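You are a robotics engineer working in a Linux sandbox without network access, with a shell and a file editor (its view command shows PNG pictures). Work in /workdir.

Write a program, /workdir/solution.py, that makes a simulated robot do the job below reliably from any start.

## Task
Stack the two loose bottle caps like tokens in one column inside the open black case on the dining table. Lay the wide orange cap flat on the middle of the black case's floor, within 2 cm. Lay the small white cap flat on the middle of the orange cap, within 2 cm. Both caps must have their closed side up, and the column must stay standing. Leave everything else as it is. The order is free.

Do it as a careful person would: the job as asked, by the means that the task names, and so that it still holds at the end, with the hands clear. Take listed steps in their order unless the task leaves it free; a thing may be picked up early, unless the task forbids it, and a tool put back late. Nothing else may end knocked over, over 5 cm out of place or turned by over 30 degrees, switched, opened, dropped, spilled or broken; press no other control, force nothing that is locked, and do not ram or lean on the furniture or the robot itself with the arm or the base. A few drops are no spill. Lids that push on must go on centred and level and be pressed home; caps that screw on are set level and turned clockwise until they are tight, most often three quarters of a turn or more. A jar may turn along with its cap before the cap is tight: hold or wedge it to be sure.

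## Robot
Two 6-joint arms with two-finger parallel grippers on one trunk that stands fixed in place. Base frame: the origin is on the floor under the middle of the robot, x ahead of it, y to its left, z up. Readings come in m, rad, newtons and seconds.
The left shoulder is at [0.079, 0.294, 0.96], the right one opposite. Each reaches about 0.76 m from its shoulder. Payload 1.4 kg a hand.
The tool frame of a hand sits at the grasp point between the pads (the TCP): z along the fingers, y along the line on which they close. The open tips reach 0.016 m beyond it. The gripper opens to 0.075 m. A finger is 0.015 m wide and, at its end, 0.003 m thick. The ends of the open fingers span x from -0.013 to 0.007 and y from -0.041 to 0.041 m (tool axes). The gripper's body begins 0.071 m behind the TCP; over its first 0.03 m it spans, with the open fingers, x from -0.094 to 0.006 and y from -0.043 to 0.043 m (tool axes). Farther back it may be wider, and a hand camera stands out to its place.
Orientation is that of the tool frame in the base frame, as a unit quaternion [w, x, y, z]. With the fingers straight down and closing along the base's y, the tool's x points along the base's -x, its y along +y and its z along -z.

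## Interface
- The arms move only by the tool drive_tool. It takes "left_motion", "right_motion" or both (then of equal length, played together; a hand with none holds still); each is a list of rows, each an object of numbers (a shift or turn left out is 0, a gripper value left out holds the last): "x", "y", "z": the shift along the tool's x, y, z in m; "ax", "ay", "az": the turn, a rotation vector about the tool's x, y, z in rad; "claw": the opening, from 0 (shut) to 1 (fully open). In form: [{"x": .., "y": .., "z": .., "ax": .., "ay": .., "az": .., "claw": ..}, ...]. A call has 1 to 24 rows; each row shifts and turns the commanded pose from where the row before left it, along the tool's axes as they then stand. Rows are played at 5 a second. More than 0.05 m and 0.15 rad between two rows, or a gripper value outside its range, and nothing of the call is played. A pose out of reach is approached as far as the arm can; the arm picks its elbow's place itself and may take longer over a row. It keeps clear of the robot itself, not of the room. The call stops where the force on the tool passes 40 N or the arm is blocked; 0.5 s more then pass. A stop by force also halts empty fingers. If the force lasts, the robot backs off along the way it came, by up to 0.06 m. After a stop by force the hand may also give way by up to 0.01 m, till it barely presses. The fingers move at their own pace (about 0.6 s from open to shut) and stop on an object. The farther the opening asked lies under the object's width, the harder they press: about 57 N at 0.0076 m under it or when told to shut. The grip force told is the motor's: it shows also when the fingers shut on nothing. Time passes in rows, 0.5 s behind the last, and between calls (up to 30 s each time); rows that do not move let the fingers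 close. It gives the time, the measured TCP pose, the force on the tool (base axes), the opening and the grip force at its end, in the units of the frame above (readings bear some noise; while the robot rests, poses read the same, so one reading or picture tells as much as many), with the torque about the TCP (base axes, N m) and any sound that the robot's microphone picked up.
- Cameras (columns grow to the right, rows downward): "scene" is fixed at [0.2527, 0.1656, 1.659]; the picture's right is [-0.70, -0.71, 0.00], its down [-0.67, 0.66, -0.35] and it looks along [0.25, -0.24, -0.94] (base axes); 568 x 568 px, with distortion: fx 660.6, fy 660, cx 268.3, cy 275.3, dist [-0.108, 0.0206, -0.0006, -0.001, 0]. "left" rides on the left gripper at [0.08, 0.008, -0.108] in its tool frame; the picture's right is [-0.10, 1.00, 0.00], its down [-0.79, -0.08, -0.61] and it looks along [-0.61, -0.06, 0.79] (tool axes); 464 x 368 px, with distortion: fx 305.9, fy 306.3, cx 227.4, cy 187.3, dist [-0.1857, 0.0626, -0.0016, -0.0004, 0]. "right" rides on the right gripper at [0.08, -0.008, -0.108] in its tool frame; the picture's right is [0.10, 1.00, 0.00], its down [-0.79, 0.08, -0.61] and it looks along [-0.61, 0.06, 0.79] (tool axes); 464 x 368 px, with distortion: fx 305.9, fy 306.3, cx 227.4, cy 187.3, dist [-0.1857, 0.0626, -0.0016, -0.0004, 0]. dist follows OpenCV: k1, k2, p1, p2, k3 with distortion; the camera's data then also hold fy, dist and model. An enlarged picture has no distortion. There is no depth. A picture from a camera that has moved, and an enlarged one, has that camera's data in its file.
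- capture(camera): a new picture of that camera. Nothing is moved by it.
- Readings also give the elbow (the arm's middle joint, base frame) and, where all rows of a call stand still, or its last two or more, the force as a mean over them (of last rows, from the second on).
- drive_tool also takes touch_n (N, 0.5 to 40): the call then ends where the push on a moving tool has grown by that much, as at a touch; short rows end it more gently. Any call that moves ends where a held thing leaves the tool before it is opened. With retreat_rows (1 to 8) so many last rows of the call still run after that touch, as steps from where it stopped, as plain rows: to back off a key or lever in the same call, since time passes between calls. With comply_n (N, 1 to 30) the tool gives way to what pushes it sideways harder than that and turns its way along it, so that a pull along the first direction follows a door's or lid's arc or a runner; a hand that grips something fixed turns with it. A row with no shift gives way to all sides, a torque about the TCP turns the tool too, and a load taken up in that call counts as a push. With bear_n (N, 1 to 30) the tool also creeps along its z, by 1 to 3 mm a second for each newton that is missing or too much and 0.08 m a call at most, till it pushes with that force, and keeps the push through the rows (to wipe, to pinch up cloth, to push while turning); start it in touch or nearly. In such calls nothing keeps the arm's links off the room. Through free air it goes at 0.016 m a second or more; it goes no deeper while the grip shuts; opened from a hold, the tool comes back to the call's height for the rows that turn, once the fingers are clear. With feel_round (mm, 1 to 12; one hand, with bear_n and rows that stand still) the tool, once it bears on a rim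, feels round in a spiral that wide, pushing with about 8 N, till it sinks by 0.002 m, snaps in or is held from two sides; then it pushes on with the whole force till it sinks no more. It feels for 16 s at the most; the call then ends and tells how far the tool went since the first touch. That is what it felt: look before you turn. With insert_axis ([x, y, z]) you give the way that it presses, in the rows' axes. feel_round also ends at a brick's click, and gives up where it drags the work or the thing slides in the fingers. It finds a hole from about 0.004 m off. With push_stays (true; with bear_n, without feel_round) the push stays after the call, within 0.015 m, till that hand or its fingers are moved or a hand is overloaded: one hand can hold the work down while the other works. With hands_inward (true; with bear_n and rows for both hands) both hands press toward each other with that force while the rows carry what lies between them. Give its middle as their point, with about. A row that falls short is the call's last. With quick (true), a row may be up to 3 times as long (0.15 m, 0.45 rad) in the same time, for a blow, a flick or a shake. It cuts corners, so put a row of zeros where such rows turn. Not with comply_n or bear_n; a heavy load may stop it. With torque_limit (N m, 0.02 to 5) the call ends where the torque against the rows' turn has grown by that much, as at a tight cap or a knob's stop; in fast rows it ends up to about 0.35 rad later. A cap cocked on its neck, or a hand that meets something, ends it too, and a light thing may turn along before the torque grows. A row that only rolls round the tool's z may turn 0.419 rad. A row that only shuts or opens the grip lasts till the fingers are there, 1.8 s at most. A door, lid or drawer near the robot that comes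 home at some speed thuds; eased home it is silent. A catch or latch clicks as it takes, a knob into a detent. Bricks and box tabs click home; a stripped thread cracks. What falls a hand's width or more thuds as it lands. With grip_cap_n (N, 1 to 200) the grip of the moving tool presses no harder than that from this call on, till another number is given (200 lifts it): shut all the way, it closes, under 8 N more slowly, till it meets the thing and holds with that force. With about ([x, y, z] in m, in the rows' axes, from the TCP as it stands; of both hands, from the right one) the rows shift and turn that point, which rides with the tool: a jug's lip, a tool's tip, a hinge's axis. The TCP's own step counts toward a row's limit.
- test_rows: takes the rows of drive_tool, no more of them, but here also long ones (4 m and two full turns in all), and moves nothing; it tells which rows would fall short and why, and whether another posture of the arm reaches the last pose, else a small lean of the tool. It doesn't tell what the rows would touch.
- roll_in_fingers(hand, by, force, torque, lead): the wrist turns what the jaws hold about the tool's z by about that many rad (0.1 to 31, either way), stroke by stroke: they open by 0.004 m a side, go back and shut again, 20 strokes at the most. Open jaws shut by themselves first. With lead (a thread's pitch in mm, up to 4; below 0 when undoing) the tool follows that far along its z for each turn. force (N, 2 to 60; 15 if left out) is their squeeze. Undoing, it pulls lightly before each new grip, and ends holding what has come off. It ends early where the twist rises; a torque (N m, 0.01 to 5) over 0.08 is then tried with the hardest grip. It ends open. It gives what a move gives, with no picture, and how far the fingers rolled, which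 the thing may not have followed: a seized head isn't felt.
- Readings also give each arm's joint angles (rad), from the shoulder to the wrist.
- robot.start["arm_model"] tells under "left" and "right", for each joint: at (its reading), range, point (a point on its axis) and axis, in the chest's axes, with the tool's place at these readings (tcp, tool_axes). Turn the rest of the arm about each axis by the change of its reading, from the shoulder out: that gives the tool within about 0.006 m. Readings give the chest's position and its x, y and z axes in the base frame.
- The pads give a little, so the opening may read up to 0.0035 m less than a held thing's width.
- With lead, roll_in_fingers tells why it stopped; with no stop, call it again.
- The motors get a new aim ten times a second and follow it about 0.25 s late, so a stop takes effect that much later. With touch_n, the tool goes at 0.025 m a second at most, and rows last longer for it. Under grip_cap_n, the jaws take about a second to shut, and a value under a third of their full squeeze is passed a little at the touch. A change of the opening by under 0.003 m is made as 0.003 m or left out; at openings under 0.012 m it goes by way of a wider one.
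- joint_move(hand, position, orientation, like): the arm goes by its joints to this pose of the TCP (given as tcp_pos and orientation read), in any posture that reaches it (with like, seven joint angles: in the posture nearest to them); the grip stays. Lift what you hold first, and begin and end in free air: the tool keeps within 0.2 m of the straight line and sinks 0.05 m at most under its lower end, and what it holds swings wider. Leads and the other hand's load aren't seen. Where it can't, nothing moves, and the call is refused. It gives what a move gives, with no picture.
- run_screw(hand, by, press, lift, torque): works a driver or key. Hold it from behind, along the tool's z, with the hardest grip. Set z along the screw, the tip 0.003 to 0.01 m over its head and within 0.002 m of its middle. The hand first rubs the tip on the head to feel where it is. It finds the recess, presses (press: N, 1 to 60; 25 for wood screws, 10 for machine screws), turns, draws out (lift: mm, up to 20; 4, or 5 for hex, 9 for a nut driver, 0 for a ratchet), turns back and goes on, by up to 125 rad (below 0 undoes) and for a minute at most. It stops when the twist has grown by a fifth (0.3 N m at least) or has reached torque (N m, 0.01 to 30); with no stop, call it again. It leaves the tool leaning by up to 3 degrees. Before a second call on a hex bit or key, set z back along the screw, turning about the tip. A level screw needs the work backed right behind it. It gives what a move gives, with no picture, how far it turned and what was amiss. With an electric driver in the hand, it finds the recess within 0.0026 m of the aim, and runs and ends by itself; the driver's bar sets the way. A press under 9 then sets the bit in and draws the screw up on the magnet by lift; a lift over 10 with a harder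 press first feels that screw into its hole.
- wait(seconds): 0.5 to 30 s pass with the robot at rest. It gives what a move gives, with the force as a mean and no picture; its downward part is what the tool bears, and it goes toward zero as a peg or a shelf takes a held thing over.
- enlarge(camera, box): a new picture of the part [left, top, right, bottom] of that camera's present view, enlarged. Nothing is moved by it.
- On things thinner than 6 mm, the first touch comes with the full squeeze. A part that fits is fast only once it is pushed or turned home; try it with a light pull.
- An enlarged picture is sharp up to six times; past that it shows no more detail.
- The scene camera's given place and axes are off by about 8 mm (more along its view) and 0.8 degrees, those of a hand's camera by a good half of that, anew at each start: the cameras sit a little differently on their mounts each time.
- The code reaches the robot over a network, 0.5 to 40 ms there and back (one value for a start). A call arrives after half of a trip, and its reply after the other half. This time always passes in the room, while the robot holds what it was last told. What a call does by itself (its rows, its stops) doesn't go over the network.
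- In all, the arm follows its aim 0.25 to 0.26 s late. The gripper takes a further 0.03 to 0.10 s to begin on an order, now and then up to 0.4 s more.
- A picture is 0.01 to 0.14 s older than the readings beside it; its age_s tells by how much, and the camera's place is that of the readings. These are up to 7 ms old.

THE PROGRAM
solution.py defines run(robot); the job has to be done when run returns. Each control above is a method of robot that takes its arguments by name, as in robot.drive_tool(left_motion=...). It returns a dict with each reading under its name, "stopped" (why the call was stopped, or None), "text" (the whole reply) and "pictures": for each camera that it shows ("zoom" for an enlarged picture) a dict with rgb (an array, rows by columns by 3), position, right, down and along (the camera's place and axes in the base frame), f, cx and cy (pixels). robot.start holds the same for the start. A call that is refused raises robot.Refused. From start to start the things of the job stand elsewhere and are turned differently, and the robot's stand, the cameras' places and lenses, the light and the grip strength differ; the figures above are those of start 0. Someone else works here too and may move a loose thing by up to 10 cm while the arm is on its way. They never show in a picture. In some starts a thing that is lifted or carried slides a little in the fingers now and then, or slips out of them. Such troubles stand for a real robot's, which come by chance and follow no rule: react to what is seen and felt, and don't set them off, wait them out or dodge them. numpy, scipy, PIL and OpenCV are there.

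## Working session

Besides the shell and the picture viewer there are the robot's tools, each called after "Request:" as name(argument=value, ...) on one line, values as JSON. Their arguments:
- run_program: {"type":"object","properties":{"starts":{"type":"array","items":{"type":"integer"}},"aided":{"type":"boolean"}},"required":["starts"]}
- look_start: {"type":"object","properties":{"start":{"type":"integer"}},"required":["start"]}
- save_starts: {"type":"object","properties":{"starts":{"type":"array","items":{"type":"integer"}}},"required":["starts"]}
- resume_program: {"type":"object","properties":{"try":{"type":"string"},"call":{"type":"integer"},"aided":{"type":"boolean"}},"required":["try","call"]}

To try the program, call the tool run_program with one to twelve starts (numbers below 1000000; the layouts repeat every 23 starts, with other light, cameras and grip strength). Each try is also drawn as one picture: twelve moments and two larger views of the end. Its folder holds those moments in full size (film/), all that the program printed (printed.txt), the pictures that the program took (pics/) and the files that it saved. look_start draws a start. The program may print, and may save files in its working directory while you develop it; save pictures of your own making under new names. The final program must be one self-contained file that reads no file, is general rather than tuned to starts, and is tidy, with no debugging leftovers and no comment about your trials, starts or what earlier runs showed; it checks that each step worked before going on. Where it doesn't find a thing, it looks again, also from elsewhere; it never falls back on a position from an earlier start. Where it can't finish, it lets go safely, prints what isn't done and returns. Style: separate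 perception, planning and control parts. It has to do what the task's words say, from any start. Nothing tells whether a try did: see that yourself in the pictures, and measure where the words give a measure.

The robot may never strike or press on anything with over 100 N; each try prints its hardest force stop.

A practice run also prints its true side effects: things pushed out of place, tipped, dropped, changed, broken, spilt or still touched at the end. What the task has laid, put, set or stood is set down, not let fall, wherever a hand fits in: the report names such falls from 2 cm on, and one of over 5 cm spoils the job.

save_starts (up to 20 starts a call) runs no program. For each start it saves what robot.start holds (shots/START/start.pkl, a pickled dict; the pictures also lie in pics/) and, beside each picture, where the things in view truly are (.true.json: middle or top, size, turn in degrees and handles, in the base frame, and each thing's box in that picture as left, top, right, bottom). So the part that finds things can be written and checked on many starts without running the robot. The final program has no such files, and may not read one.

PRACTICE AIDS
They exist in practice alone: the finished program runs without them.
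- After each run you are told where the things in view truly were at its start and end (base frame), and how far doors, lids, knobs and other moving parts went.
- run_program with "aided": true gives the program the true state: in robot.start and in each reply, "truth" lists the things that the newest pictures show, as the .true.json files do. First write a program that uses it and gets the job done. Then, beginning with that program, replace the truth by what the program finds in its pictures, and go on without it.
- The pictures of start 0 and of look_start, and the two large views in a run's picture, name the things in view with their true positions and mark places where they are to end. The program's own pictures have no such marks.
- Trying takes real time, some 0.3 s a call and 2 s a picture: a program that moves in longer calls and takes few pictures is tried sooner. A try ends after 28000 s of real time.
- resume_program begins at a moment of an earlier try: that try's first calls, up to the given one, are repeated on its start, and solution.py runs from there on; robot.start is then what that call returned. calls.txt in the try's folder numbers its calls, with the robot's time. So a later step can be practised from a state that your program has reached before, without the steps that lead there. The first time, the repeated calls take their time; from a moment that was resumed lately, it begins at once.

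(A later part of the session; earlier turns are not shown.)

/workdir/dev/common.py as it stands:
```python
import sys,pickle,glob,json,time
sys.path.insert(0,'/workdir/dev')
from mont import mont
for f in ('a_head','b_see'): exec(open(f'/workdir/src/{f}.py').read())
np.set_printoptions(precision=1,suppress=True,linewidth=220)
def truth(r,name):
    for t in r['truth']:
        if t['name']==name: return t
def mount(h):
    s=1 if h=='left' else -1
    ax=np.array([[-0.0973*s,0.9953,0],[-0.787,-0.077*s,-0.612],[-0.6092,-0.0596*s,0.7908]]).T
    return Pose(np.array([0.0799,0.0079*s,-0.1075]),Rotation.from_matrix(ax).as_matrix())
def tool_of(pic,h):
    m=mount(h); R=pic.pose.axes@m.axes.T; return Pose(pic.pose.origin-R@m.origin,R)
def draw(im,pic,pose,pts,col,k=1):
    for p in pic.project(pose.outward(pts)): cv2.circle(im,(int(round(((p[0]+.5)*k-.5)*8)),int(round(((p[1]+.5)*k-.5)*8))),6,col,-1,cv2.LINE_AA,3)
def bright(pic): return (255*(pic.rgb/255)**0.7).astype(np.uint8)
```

View /workdir/dev/v.png

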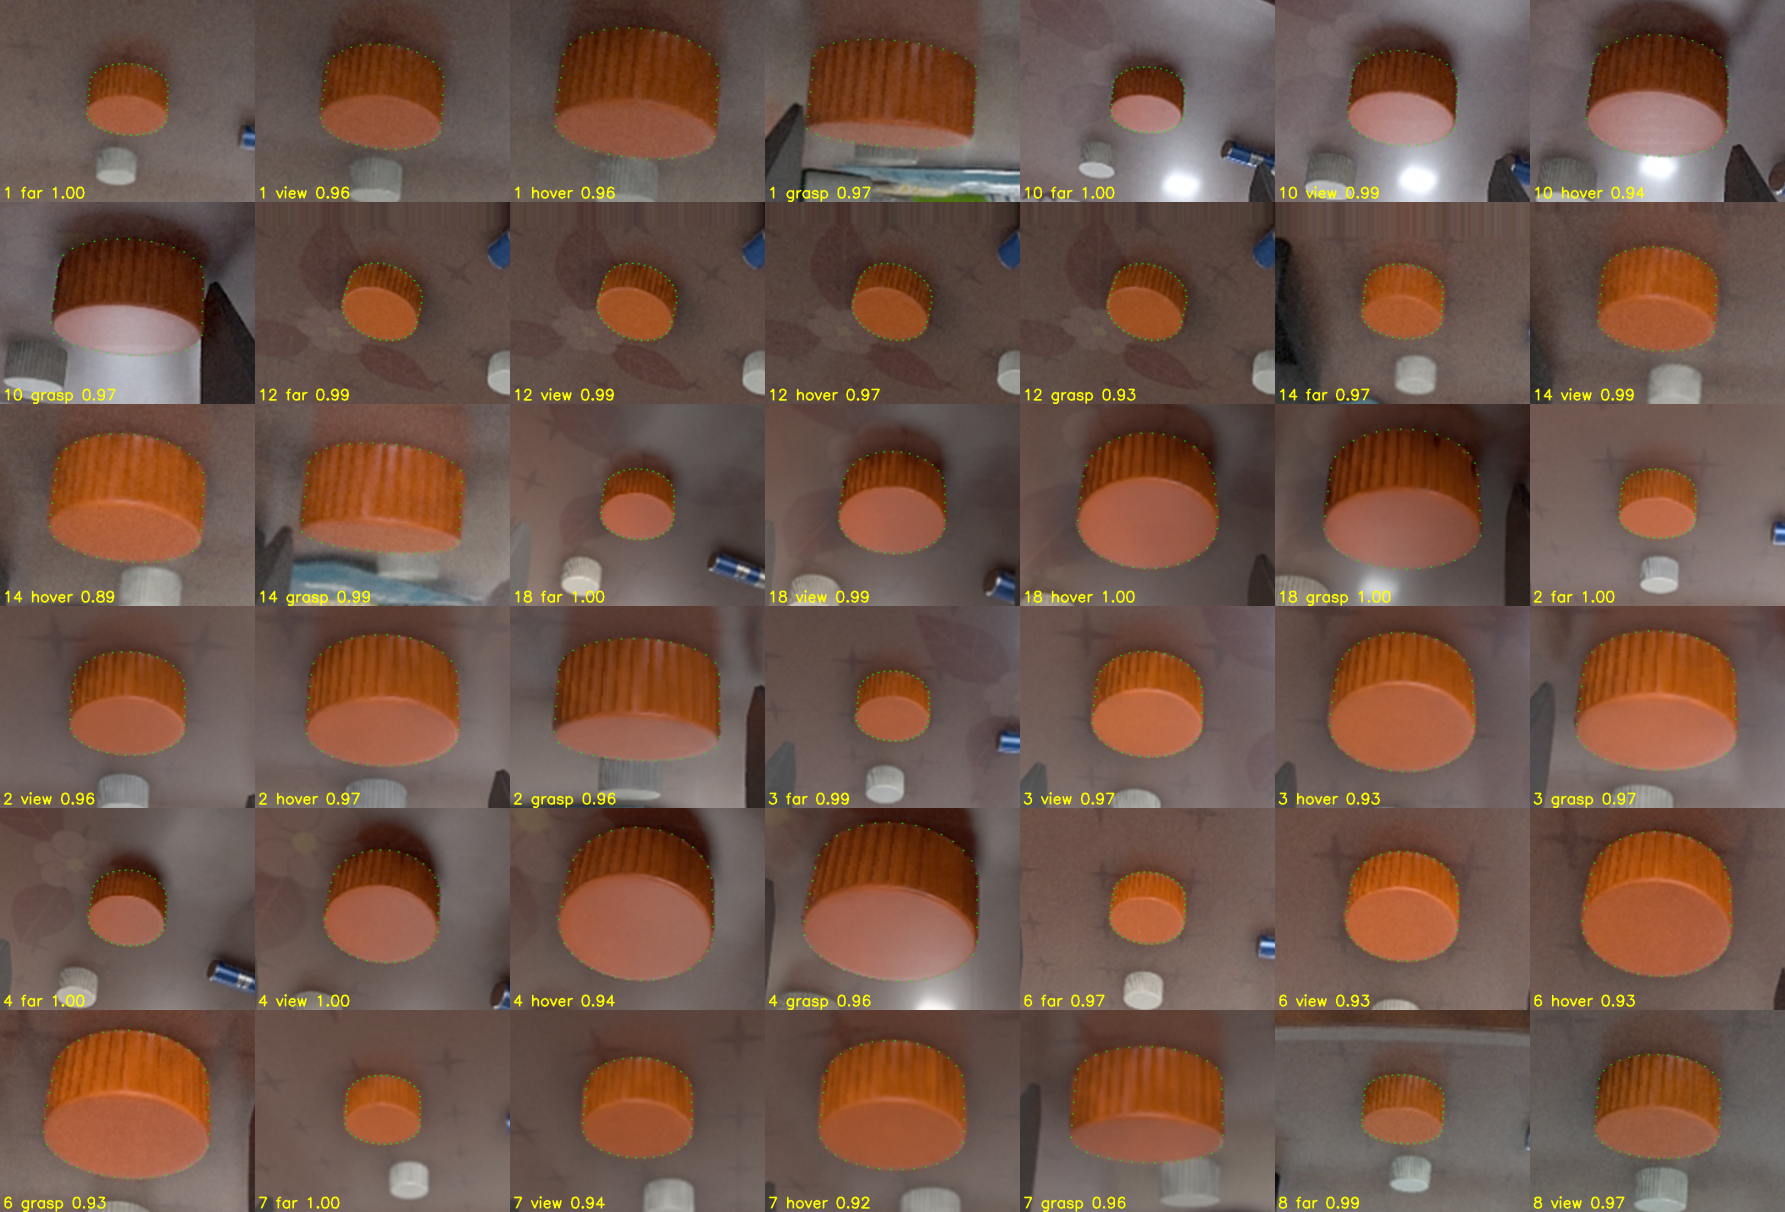

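```bash
cd /workdir && python dev/t2.py w lot far,view,hover,grasp
```

```text
start1   far     sup 1.00 vis 1.00 dist  280 err(cam) [ -7.9 -16.   -4.5] rot [-1.5  1.3 -0. ] tool [  9.4 -14.4 192.5] 0.03s
start1   view    sup 0.99 vis 1.00 dist  192 err(cam) [-14.6  -8.9  -3.8] rot [-2.5  1.6 -0. ] tool [ 27.2 -16.2  96.1] 0.02s
start1   hover   sup 0.88 vis 1.00 dist  145 err(cam) [-13.3  -4.3  -1.9] rot [-2.2  1.4 -0. ] tool [ 27.5 -13.   39.1] 0.03s
start1   grasp   sup 0.93 vis 1.00 dist  140 err(cam) [-14.4  -4.3   2.6] rot [-1.8  0.9  0. ] tool [  6.2 -12.3  22. ] 0.03s
start10  far     sup 0.92 vis 1.00 dist  295 err(cam) [17.8 20.1 16. ] rot [1.  0.7 0. ] tool [-39.4  15.7 176.5] 0.02s
start10  view    sup 0.76 vis 1.00 dist  202 err(cam) [14.3 18.  11.5] rot [ 1.1  1.1 -0. ] tool [-5.  13.6 79.6] 0.02s
start10  hover   sup 0.56 vis 1.00 dist  155 err(cam) [13.8 16.7 11.2] rot [1.4 1.5 0. ] tool [ 8.6 12.7 30.7] 0.03s
start10  grasp   sup 0.60 vis 1.00 dist  146 err(cam) [15.9 14.9  9.8] rot [ 0.5  1.4 -0. ] tool [-0.4 11.8 11. ] 0.02s
start14  far     sup 1.00 vis 1.00 dist  282 err(cam) [ -4.8 -14.6  -4.5] rot [0.3 1.  0. ] tool [  0.5  -2.7 191.1] 0.02s
start14  view    sup 0.88 vis 1.00 dist  186 err(cam) [  1.9 -12.1  -3.6] rot [0.5 1.4 0. ] tool [24.8  1.8 90.9] 0.03s
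start14  hover   sup 0.83 vis 1.00 dist  143 err(cam) [ 1.2 -9.6 -4.4] rot [0.3 2.  0. ] tool [29.6  1.2 39. ] 0.03s
start14  grasp   sup 0.97 vis 1.00 dist  141 err(cam) [ 4.  -9.2 -1.3] rot [ 0.3  0.8 -0. ] tool [ 4.5  2.4 20.5] 0.03s
start18  far     sup 1.00 vis 1.00 dist  305 err(cam) [ 0.6 -5.6  4.1] rot [ 0.9  0.1 -0. ] tool [ -10.2 -125.3  196.5] 0.02s
start18  view    sup 1.00 vis 1.00 dist  305 err(cam) [ 0.4 -5.7  4.4] rot [ 0.9  0.1 -0. ] tool [ -10.3 -125.5  196.8] 0.02s
start18  hover   sup 1.00 vis 1.00 dist  305 err(cam) [ 0.3 -5.8  4.6] rot [ 0.7  0.2 -0. ] tool [ -10.5 -125.6  196.9] 0.02s
start18  grasp   sup 1.00 vis 1.00 dist  305 err(cam) [ 0.8 -5.4  3.5] rot [ 0.8  0.4 -0. ] tool [ -10.3 -125.1  195.9] 0.02s
start2   far     sup 1.00 vis 1.00 dist  289 err(cam) [-0.5  3.4  4.4] rot [-0.8 -0.7 -0. ] tool [-24.2   6.7 184.9] 0.02s
start2   view    sup 1.00 vis 1.00 dist  196 err(cam) [1.2 3.8 3.3] rot [-0.4 -0.5 -0. ] tool [ 0.6  3.6 85.5] 0.02s
start2   hover   sup 0.94 vis 1.00 dist  151 err(cam) [-0.8  3.8  2.5] rot [-0.6 -1.1 -0. ] tool [12.   3.4 36. ] 0.02s
start2   grasp   sup 0.90 vis 1.00 dist  143 err(cam) [0.5 3.7 1.6] rot [-0.3 -0.8 -0. ] tool [-3.2  5.5 13. ] 0.03s
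start3   far     sup 1.00 vis 1.00 dist  307 err(cam) [-13.3 -14.8   4.7] rot [-1.6  0.3 -0. ] tool [-43.9  -6.6 185.1] 0.02s
start3   view    sup 1.00 vis 1.00 dist  208 err(cam) [-10.   -8.    4.6] rot [-2. -0. -0.] tool [ -6.  -10.6  89.4] 0.02s
start3   hover   sup 0.93 vis 1.00 dist  160 err(cam) [-10.   -5.2   4.9] rot [-2.2  0.2  0. ] tool [13.3 -7.5 43.1] 0.02s
start3   grasp   sup 0.93 vis 1.00 dist  148 err(cam) [-7.5 -4.2  5.5] rot [-2.7  0.4 -0. ] tool [-0.9 -6.1 18.1] 0.02s
start4   far     sup 1.00 vis 1.00 dist  303 err(cam) [ -2.  -16.6  -6.4] rot [-0.4  1.   0. ] tool [-37.2  -2.8 180.9] 0.02s
start4   view    sup 0.99 vis 1.00 dist  205 err(cam) [ -5.  -12.3  -7.9] rot [-0.3  1.4 -0. ] tool [ 3.3 -3.9 86.2] 0.02s
start4   hover   sup 0.97 vis 1.00 dist  158 err(cam) [-2.8 -8.9 -8.3] rot [-0.5  1.1  0. ] tool [18.1 -2.1 37.3] 0.03s
start4   grasp   sup 0.85 vis 1.00 dist  145 err(cam) [-3.  -8.3 -6.4] rot [0.6 1.9 0. ] tool [ 4.1 -4.4 12. ] 0.03s
start6   far     sup 1.00 vis 1.00 dist  292 err(cam) [-0.1 -2.3  1.3] rot [0.  0.7 0. ] tool [-19.4   5.  186.8] 0.02s
start6   view    sup 1.00 vis 1.00 dist  201 err(cam) [ 0.1 -0.8  0.5] rot [-0.   1.2  0. ] tool [ 2.5  2.2 87.9] 0.02s
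start6   hover   sup 1.00 vis 1.00 dist  153 err(cam) [ 0.  -0.4  0.8] rot [0.2 0.8 0. ] tool [16.4  1.9 38.2] 0.02s
start6   grasp   sup 0.89 vis 1.00 dist  144 err(cam) [-2.6 -0.1 -0.1] rot [0.4 1.1 0. ] tool [-1.1  1.1 11.8] 0.02s
start7   far     sup 1.00 vis 1.00 dist  293 err(cam) [-1.9 -8.3  7.4] rot [-1.2  0.7 -0. ] tool [-28.8  -7.3 182. ] 0.02s
start7   view    sup 0.96 vis 1.00 dist  200 err(cam) [-7.5 -5.4  7.8] rot [-2.   0.7 -0. ] tool [ 5.5 -5.9 90.8] 0.02s
start7   hover   sup 0.92 vis 1.00 dist  154 err(cam) [-8.3 -3.3  7.6] rot [-2.4  0.9 -0. ] tool [18.  -6.3 41.6] 0.02s
start7   grasp   sup 0.94 vis 1.00 dist  146 err(cam) [-6.8 -1.6  8.3] rot [-2.7  0.8 -0. ] tool [-1.8 -3.5 17.1] 0.02s
start9   far     sup 1.00 vis 1.00 dist  295 err(cam) [0.4 1.  3.1] rot [-0.6  0.6 -0. ] tool [-26.4   1.  184.2] 0.02s
start9   view    sup 0.97 vis 1.00 dist  201 err(cam) [-2.7  1.1  4.7] rot [-0.5  0.  -0. ] tool [ 0.5  1.  87.5] 0.02s
start9   hover   sup 0.99 vis 1.00 dist  153 err(cam) [-3.4  1.9  4.1] rot [-0.9  0.1 -0. ] tool [16.3  1.3 39. ] 0.02s
start9   grasp   sup 0.92 vis 1.00 dist  145 err(cam) [0.7 2.  5.8] rot [-0.4 -0.5 -0. ] tool [-1.5  1.9 16. ] 0.03s
start0   far     sup 1.00 vis 1.00 dist  287 err(cam) [3.  1.1 6.2] rot [1.2 0.8 0. ] tool [-16.4   1.3 183.7] 0.02s
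start0   view    sup 1.00 vis 1.00 dist  199 err(cam) [-0.8  1.6  4. ] rot [1.1 1.4 0. ] tool [ 7.8  2.2 88. ] 0.02s
start0   hover   sup 1.00 vis 1.00 dist  152 err(cam) [1.1 0.3 3.4] rot [1.1 1.5 0. ] tool [19.3  3.2 36.9] 0.03s
start0   grasp   sup 0.97 vis 1.00 dist  145 err(cam) [-1.3  0.9  3.5] rot [2.2 1.3 0. ] tool [ 0.5  1.2 12.9] 0.03s
```

View /workdir/dev/v.png

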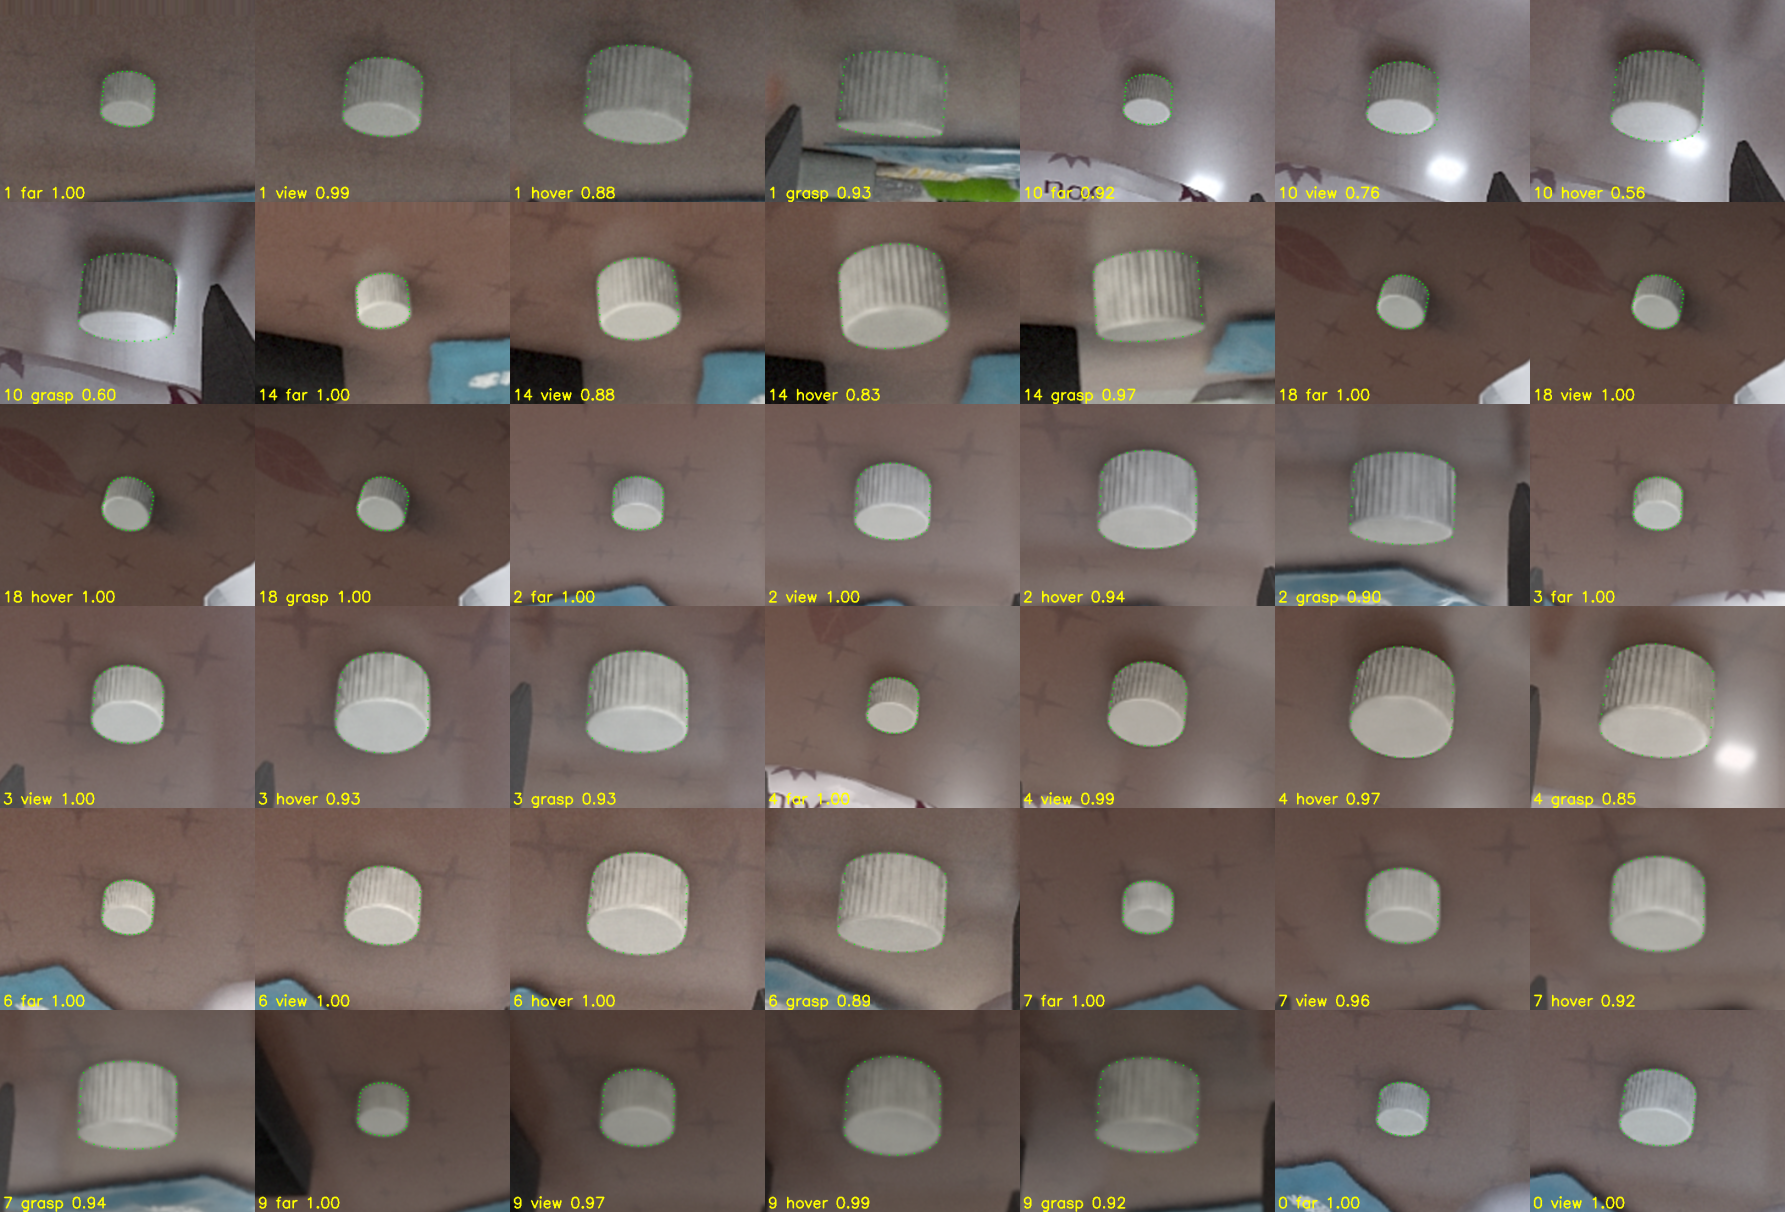

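```bash
cd /workdir && python dev/t2.py c det carry,near,above,left && cp dev/v.png dev/v1.png && python dev/t2.py w lot lifted,carry,near,above && cp dev/v.png dev/v2.png
```

```text
start1   carry   sup 0.96 vis 0.69 dist  269 err(cam) [ -4.  -18.4   2.3] rot [-2.   3.2  2.6] tool [-38.7  -2.2 147.5] 0.04s
start1   near    sup 0.97 vis 0.65 dist  208 err(cam) [ -5.1 -13.8   1.6] rot [-2.3  3.3  3. ] tool [ -0.6  -6.3 100.4] 0.04s
start1   above   sup 0.95 vis 0.36 dist  150 err(cam) [-8.  -8.6  5.2] rot [-2.8  3.1  3.1] tool [36.1 -8.6 59. ] 0.04s
start1   left    sup 0.97 vis 0.50 dist  170 err(cam) [-7.1 -9.2  1.1] rot [-2.1  3.6  3. ] tool [27.8 -5.  73. ] 0.04s
start10  carry   sup 0.98 vis 0.53 dist  280 err(cam) [ 6.1 13.9 14.7] rot [ 3.8  0.  -2.4] tool [-82.9   5.9 118.5] 0.04s
start10  near    sup 0.99 vis 0.75 dist  222 err(cam) [ 7.1 12.5 15.2] rot [ 4.1 -0.5 -2.4] tool [-31.5   5.4  84.8] 0.05s
start10  above   sup 0.65 vis 0.65 dist  167 err(cam) [ 5.6  8.4 19.4] rot [ 1.4 -1.1 -2.7] tool [15.3  5.2 56.4] 0.04s
start10  left    sup 0.88 vis 0.86 dist  197 err(cam) [ 7.9 13.  14. ] rot [ 3.8 -0.  -2.3] tool [-12.4  10.3  65.7] 0.04s
start12  carry   sup 0.85 vis 0.67 dist  275 err(cam) [  2.2 -16.4  12.5] rot [ 1.1  0.2 -1.4] tool [-75.1  -0.7 121.5] 0.04s
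start12  near    sup 0.93 vis 0.72 dist  223 err(cam) [  6.2 -15.5  11. ] rot [ 1.9  1.7 -1. ] tool [-24.1   2.9  94.2] 0.04s
start12  above   sup 1.00 vis 0.39 dist  169 err(cam) [  8.5 -13.    0.5] rot [ 1.7  3.5 -0.8] tool [28.9  4.1 53.4] 0.04s
start14  carry   sup 0.96 vis 0.71 dist  272 err(cam) [-10.  -26.8   1.6] rot [-1.6  4.1  0.3] tool [-39.6 -10.6 147. ] 0.05s
start14  near    sup 0.98 vis 0.50 dist  214 err(cam) [-10.5 -22.2   2.6] rot [-3.   4.5 -1.1] tool [ -0.1 -14.  105.1] 0.04s
start14  above   sup 0.95 vis 0.37 dist  152 err(cam) [-10.3 -14.8   4.2] rot [-2.9  4.6 -1.2] tool [ 39.1 -12.9  59.4] 0.04s
start14  left    sup 0.60 vis 0.53 dist  173 err(cam) [ -7.4 -15.6  21.7] rot [-4.1  3.8 -1. ] tool [23.3  3.6 95.2] 0.04s
start18  carry   sup 1.00 vis 0.50 dist  282 err(cam) [-4.2 -3.5 10.4] rot [ 0.4  0.9 -3.3] tool [-100.2   -4.1  105.3] 0.04s
start18  near    sup 0.99 vis 0.82 dist  229 err(cam) [ 1.9 -4.   9.3] rot [ 0.3  0.8 -3.2] tool [-45.1  -2.3  79.4] 0.04s
start18  above   sup 0.97 vis 0.57 dist  177 err(cam) [ 3.1 -3.6  7.3] rot [ 0.4  0.8 -3.4] tool [14.4  1.8 56.3] 0.04s
start18  left    sup 0.99 vis 0.81 dist  205 err(cam) [ 1.7 -2.7  8.6] rot [ 0.2  0.6 -3. ] tool [-14.8   5.9  70.5] 0.04s
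start2   carry   sup 0.99 vis 0.59 dist  278 err(cam) [-2.9  1.6  5.3] rot [-1.1 -0.9  0. ] tool [-82.    3.1 124. ] 0.04s
start2   near    sup 0.99 vis 0.72 dist  219 err(cam) [-0.1  0.7  3.4] rot [-1.2 -0.9  0.2] tool [-25.6   2.8  89.8] 0.04s
start2   above   sup 0.98 vis 0.49 dist  157 err(cam) [-0.   1.5  1.9] rot [-1.2 -1.1  0.2] tool [24.2  1.6 48.5] 0.04s
start2   left    sup 0.99 vis 0.73 dist  185 err(cam) [-2.3  1.3  1.6] rot [-1.1 -0.9  0.4] tool [ 1.9 -7.8 66.7] 0.04s
start3   carry   sup 0.99 vis 0.57 dist  280 err(cam) [ -9.3 -11.5   9.8] rot [-3.2  1.3 -0.3] tool [-91.8  -6.4 114.9] 0.04s
start3   near    sup 0.98 vis 0.72 dist  228 err(cam) [ -7.  -10.    7.1] rot [-3.4  1.2 -0.3] tool [-34.8  -5.6  89.6] 0.04s
start3   above   sup 0.94 vis 0.56 dist  174 err(cam) [-5.9 -5.8  5.9] rot [-3.   1.1  0.3] tool [13.7 -4.4 56.5] 0.04s
start3   left    sup 0.91 vis 0.74 dist  193 err(cam) [-9.6 -6.9  6.1] rot [-2.9  1.5 -0. ] tool [ 4.3 -5.5 73.3] 0.04s
start4   carry   sup 0.96 vis 0.47 dist  280 err(cam) [ -5.2 -14.2   0.3] rot [ 0.9  2.8 -2.6] tool [-91.6   0.9 109.7] 0.04s
start4   near    sup 0.94 vis 0.69 dist  228 err(cam) [ -1.8 -11.9  -1. ] rot [ 2.   1.4 -2.4] tool [-37.8  -1.8  84.4] 0.04s
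start4   above   sup 0.96 vis 0.42 dist  174 err(cam) [-0.4 -9.9 -4.2] rot [ 0.4  2.5 -2.5] tool [20.3 -0.4 57.1] 0.04s
start4   left    sup 0.84 vis 0.62 dist  199 err(cam) [-1.  -9.8 -1.6] rot [-0.   4.  -2.1] tool [-3.4  2.1 73.8] 0.04s
start6   carry   sup 0.98 vis 0.46 dist  278 err(cam) [-4.8 -3.2  4.5] rot [ 0.7  0.5 -1.7] tool [-95.1  -2.4 107.1] 0.04s
start6   near    sup 0.98 vis 0.83 dist  228 err(cam) [-3.8 -3.4  2.9] rot [ 0.6  0.5 -1.7] tool [-41.5  -2.4  83. ] 0.04s
start6   above   sup 0.97 vis 0.51 dist  175 err(cam) [-1.2 -2.5  1.2] rot [ 0.3  0.1 -1.7] tool [14.8  0.4 56.4] 0.04s
start6   left    sup 0.98 vis 0.72 dist  194 err(cam) [-0.8 -2.4  1.1] rot [ 0.6  0.6 -1.4] tool [-1.8  1.8 67.4] 0.04s
start7   carry   sup 0.97 vis 0.56 dist  277 err(cam) [ 1.8 -8.3 12.8] rot [-2.6  0.8  2.9] tool [-76.2   2.1 126.7] 0.04s
start7   near    sup 0.96 vis 0.78 dist  220 err(cam) [-3.2 -7.2 10.5] rot [-2.7  1.4  2.5] tool [-22.2  -0.8  94.2] 0.04s
start7   above   sup 0.95 vis 0.53 dist  164 err(cam) [-6.6 -4.3  8.9] rot [-2.4  1.4  2.6] tool [19.1 -3.5 53. ] 0.04s
start7   left    sup 0.95 vis 0.67 dist  186 err(cam) [-5.8 -5.2  8.3] rot [-2.5  1.6  2.7] tool [15.2 -0.1 77. ] 0.04s
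start8   carry   sup 0.99 vis 0.68 dist  266 err(cam) [ 0.2 16.3  0.6] rot [ 1.8 -2.8 -1.6] tool [-62.1   6.6 124.7] 0.04s
start8   near    sup 0.91 vis 0.78 dist  206 err(cam) [ 4.1 13.9  0.1] rot [ 1.8 -2.8 -1.5] tool [-17.4   4.1  83.8] 0.04s
start8   above   sup 0.97 vis 0.53 dist  146 err(cam) [ 5.5 13.3  0.9] rot [ 1.8 -3.1 -1.2] tool [20.4  7.4 37.4] 0.04s
start8   left    sup 0.99 vis 0.65 dist  165 err(cam) [ 4.4 13.  -0.1] rot [ 1.8 -3.  -1.3] tool [12.5 -1.8 54.3] 0.04s
start9   carry   sup 0.97 vis 0.59 dist  276 err(cam) [-0.4 -0.2 10.2] rot [-0.6 -0.   1.8] tool [-79.9   3.6 122.9] 0.04s
start9   near    sup 0.97 vis 0.73 dist  222 err(cam) [1.1 0.3 9.9] rot [-0.6 -1.1  1.3] tool [-30.2   1.4  92.1] 0.04s
start9   above   sup 0.98 vis 0.41 dist  161 err(cam) [-0.3  1.5  6.5] rot [-1.1 -0.3  1.1] tool [22.5  0.6 52.2] 0.04s
start9   left    sup 0.96 vis 0.68 dist  191 err(cam) [-0.6  0.6  7. ] rot [-0.9  0.1  1.2] tool [-0.9 -0.2 71.8] 0.04s
start0   carry   sup 0.99 vis 0.66 dist  279 err(cam) [-6.6 -0.1  7.6] rot [ 2.6  0.3 -3.2] tool [-77.8  -2.4 122.8] 0.04s
start0   near    sup 0.88 vis 0.69 dist  217 err(cam) [-0.1 -0.2  7.6] rot [ 2.9  0.2 -2.4] tool [-14.   -2.4  94.5] 0.04s
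start0   above   sup 0.98 vis 0.42 dist  163 err(cam) [1.6 1.1 6.9] rot [ 2.6  0.3 -2.7] tool [20.2  2.  51.3] 0.04s
start0   left    sup 0.96 vis 0.62 dist  188 err(cam) [-0.5  0.4  7. ] rot [ 2.5  0.  -2.6] tool [ 0.6 -2.5 66.8] 0.04s
start1   lifted  sup 0.67 vis 0.88 dist  141 err(cam) [-12.1  -3.1   1.4] rot [-0.4  2.6 -0. ] tool [ 8.8  1.2 22. ] 0.04s
start1   carry   sup 0.71 vis 0.82 dist  136 err(cam) [-9.1 -6.9 -3.7] rot [ 0.8  0.7 -0. ] tool [12.9 -0.  13.4] 0.03s
start1   near    sup 0.62 vis 0.94 dist  136 err(cam) [ -4.2 -13.7  23.4] rot [-0.5  2.5  0. ] tool [ 2.1  4.2 39.2] 0.03s
start1   above   sup 0.66 vis 0.97 dist  135 err(cam) [36.3 14.9 -0.2] rot [-1.1  1.9 -0. ] tool [ 0.4 48.7  2.3] 0.03s
start10  lifted  sup 0.98 vis 0.57 dist  144 err(cam) [11.9 15.8 13.1] rot [-0.1  0.9 -0. ] tool [-0.8  0.3 12.2] 0.03s
start10  carry   sup 1.00 vis 0.56 dist  144 err(cam) [ 6.8 10.3  9.6] rot [ 2.  -0.7 -0. ] tool [1.  0.1 9.5] 0.03s
start10  near    sup 1.00 vis 0.56 dist  145 err(cam) [ 7.3 10.1  9.7] rot [ 2.2 -0.2  0. ] tool [ 0.4  0.1 10.3] 0.03s
start10  above   sup 0.50 vis 1.00 dist  145 err(cam) [ 16.9 -21.8  -4.1] rot [-0.2  1.4  0. ] tool [35.4  4.9 19.8] 0.02s
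start14  lifted  sup 0.98 vis 0.75 dist  142 err(cam) [ 1.9 -8.9 -6.4] rot [ 0.6  2.4 -0. ] tool [ 6.2 -0.1 16.9] 0.02s
start14  carry   sup 0.82 vis 0.90 dist  143 err(cam) [ -0.4 -16.8  24. ] rot [1.1 2.1 0. ] tool [-5.6 -5.3 46.5] 0.03s
start14  near    sup 0.89 vis 0.90 dist  143 err(cam) [ -1.1 -16.8  24.1] rot [ 1.  3. -0.] tool [-6.1 -5.4 46.8] 0.02s
start14  above   sup 0.78 vis 0.90 dist  144 err(cam) [ -1.3 -15.4  23.8] rot [1. 2. 0.] tool [-6.  -5.3 47.2] 0.02s
start18  lifted  sup 1.00 vis 1.00 dist  304 err(cam) [ 0.9 -5.6  4.6] rot [0.5 0.3 0. ] tool [ -10.7 -125.5  196.5] 0.02s
start18  carry   sup 1.00 vis 1.00 dist  304 err(cam) [ 0.7 -5.8  5.2] rot [0.4 0.1 0. ] tool [ -10.9 -125.8  197.1] 0.02s
start18  near    sup 0.00 vis 0.00 dist  -39 err(cam) [7.4 0.7 2.2] rot [0. 0. 0.] tool [225.7 122.6 -39.5] 0.02s
start18  above   sup 0.00 vis 0.00 dist  -90 err(cam) [ 4.2 -3.  -5.4] rot [0. 0. 0.] tool [289.  115.7 -65.5] 0.02sTraceback (most recent call last):
  File "/workdir/dev/t2.py", line 39, in <module>
    draw(im,pic,f.pose,silhouette(pic,shape,40 if shape is not CASE else 120)(f.pose)[0],(0,255,0),k)
    ~~~~^^^^^^^^^^^^^^^^^^^^^^^^^^^^^^^^^^^^^^^^^^^^^^^^^^^^^^^^^^^^^^^^^^^^^^^^^^^^^^^^^^^^^^^^^^^^^
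  File "<string>", line 16, in draw
cv2.error: OpenCV(4.12.0) :-1: error: (-5:Bad argument) in function 'circle'
> Overload resolution failed:
>  - Can't parse 'center'. Sequence item with index 1 has a wrong type
>  - Can't parse 'center'. Sequence item with index 1 has a wrong type
```

View /workdir/dev/v1.png

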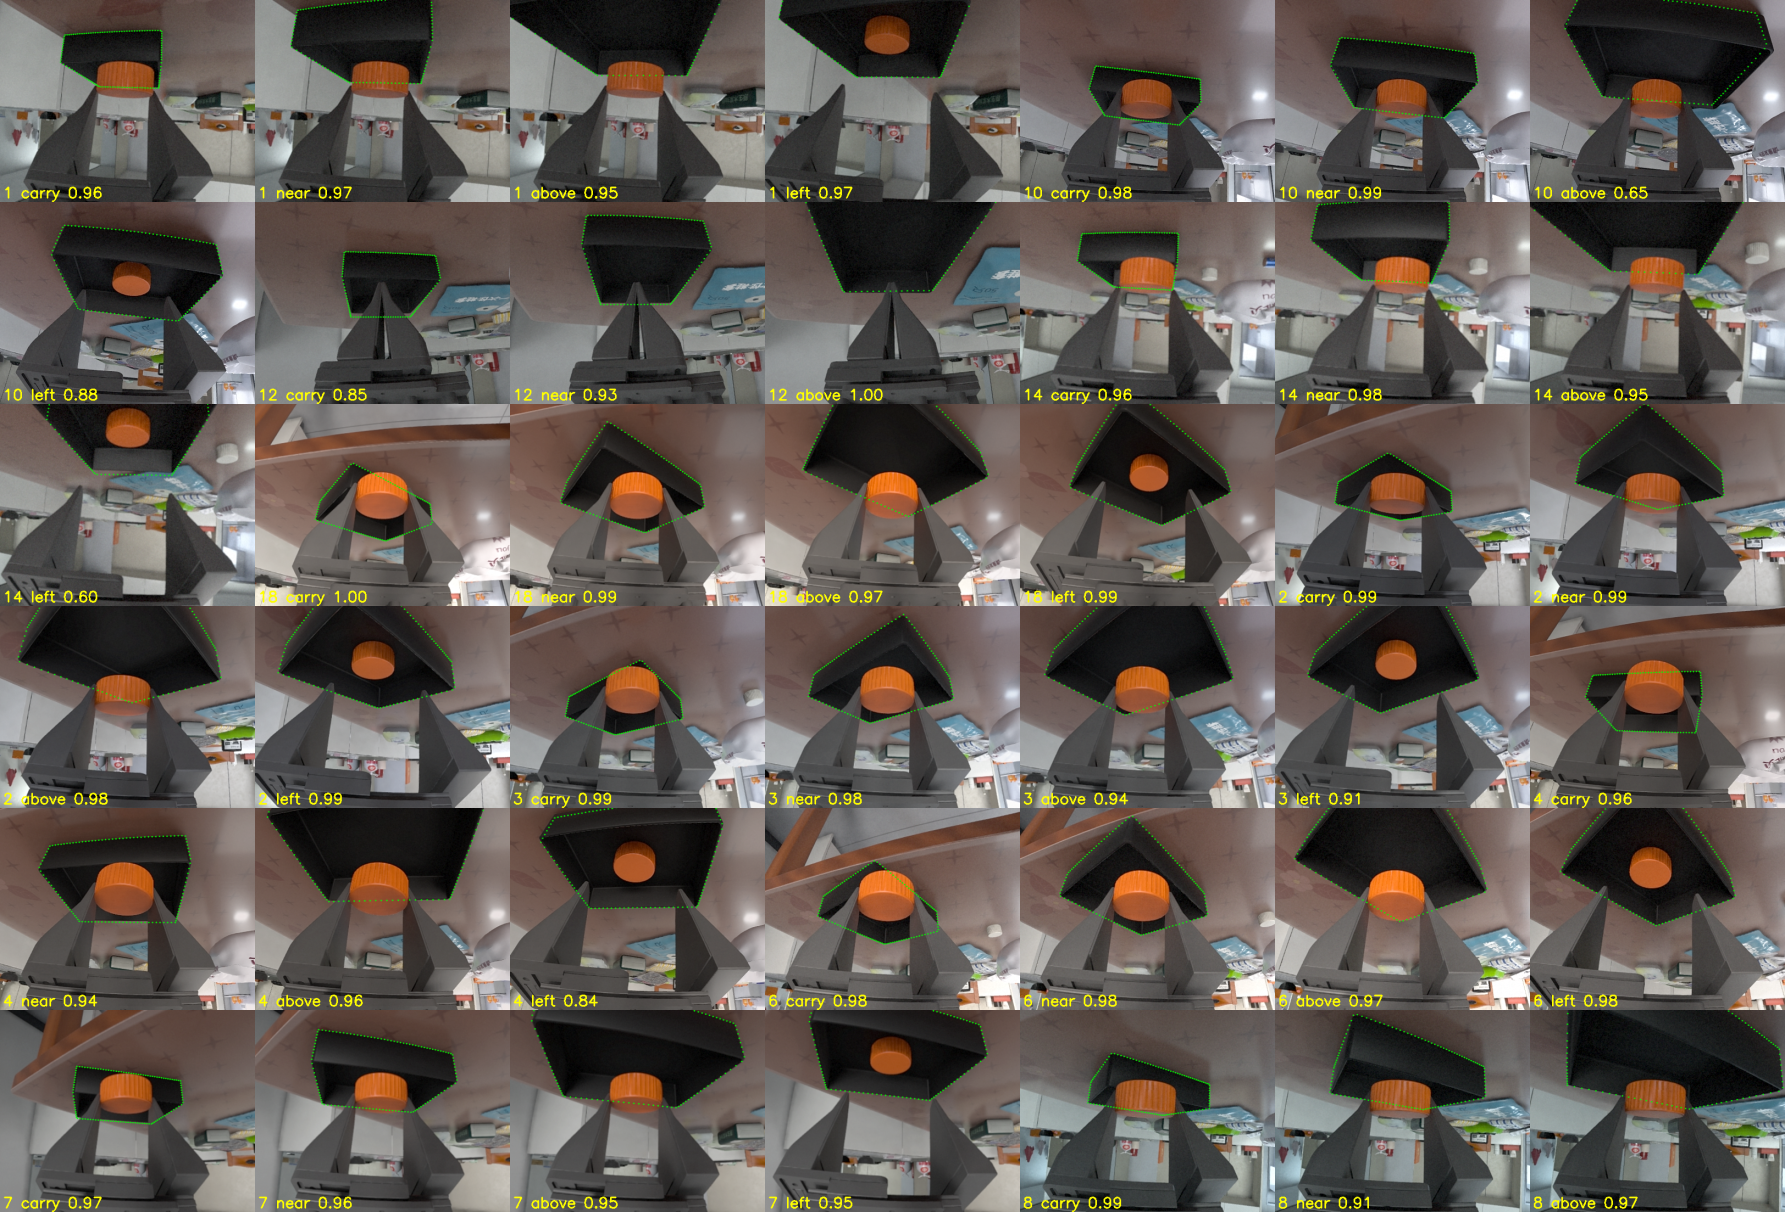

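View /workdir/dev/v2.png

```text
The path /workdir/dev/v2.png does not exist. Please provide a valid path.
```

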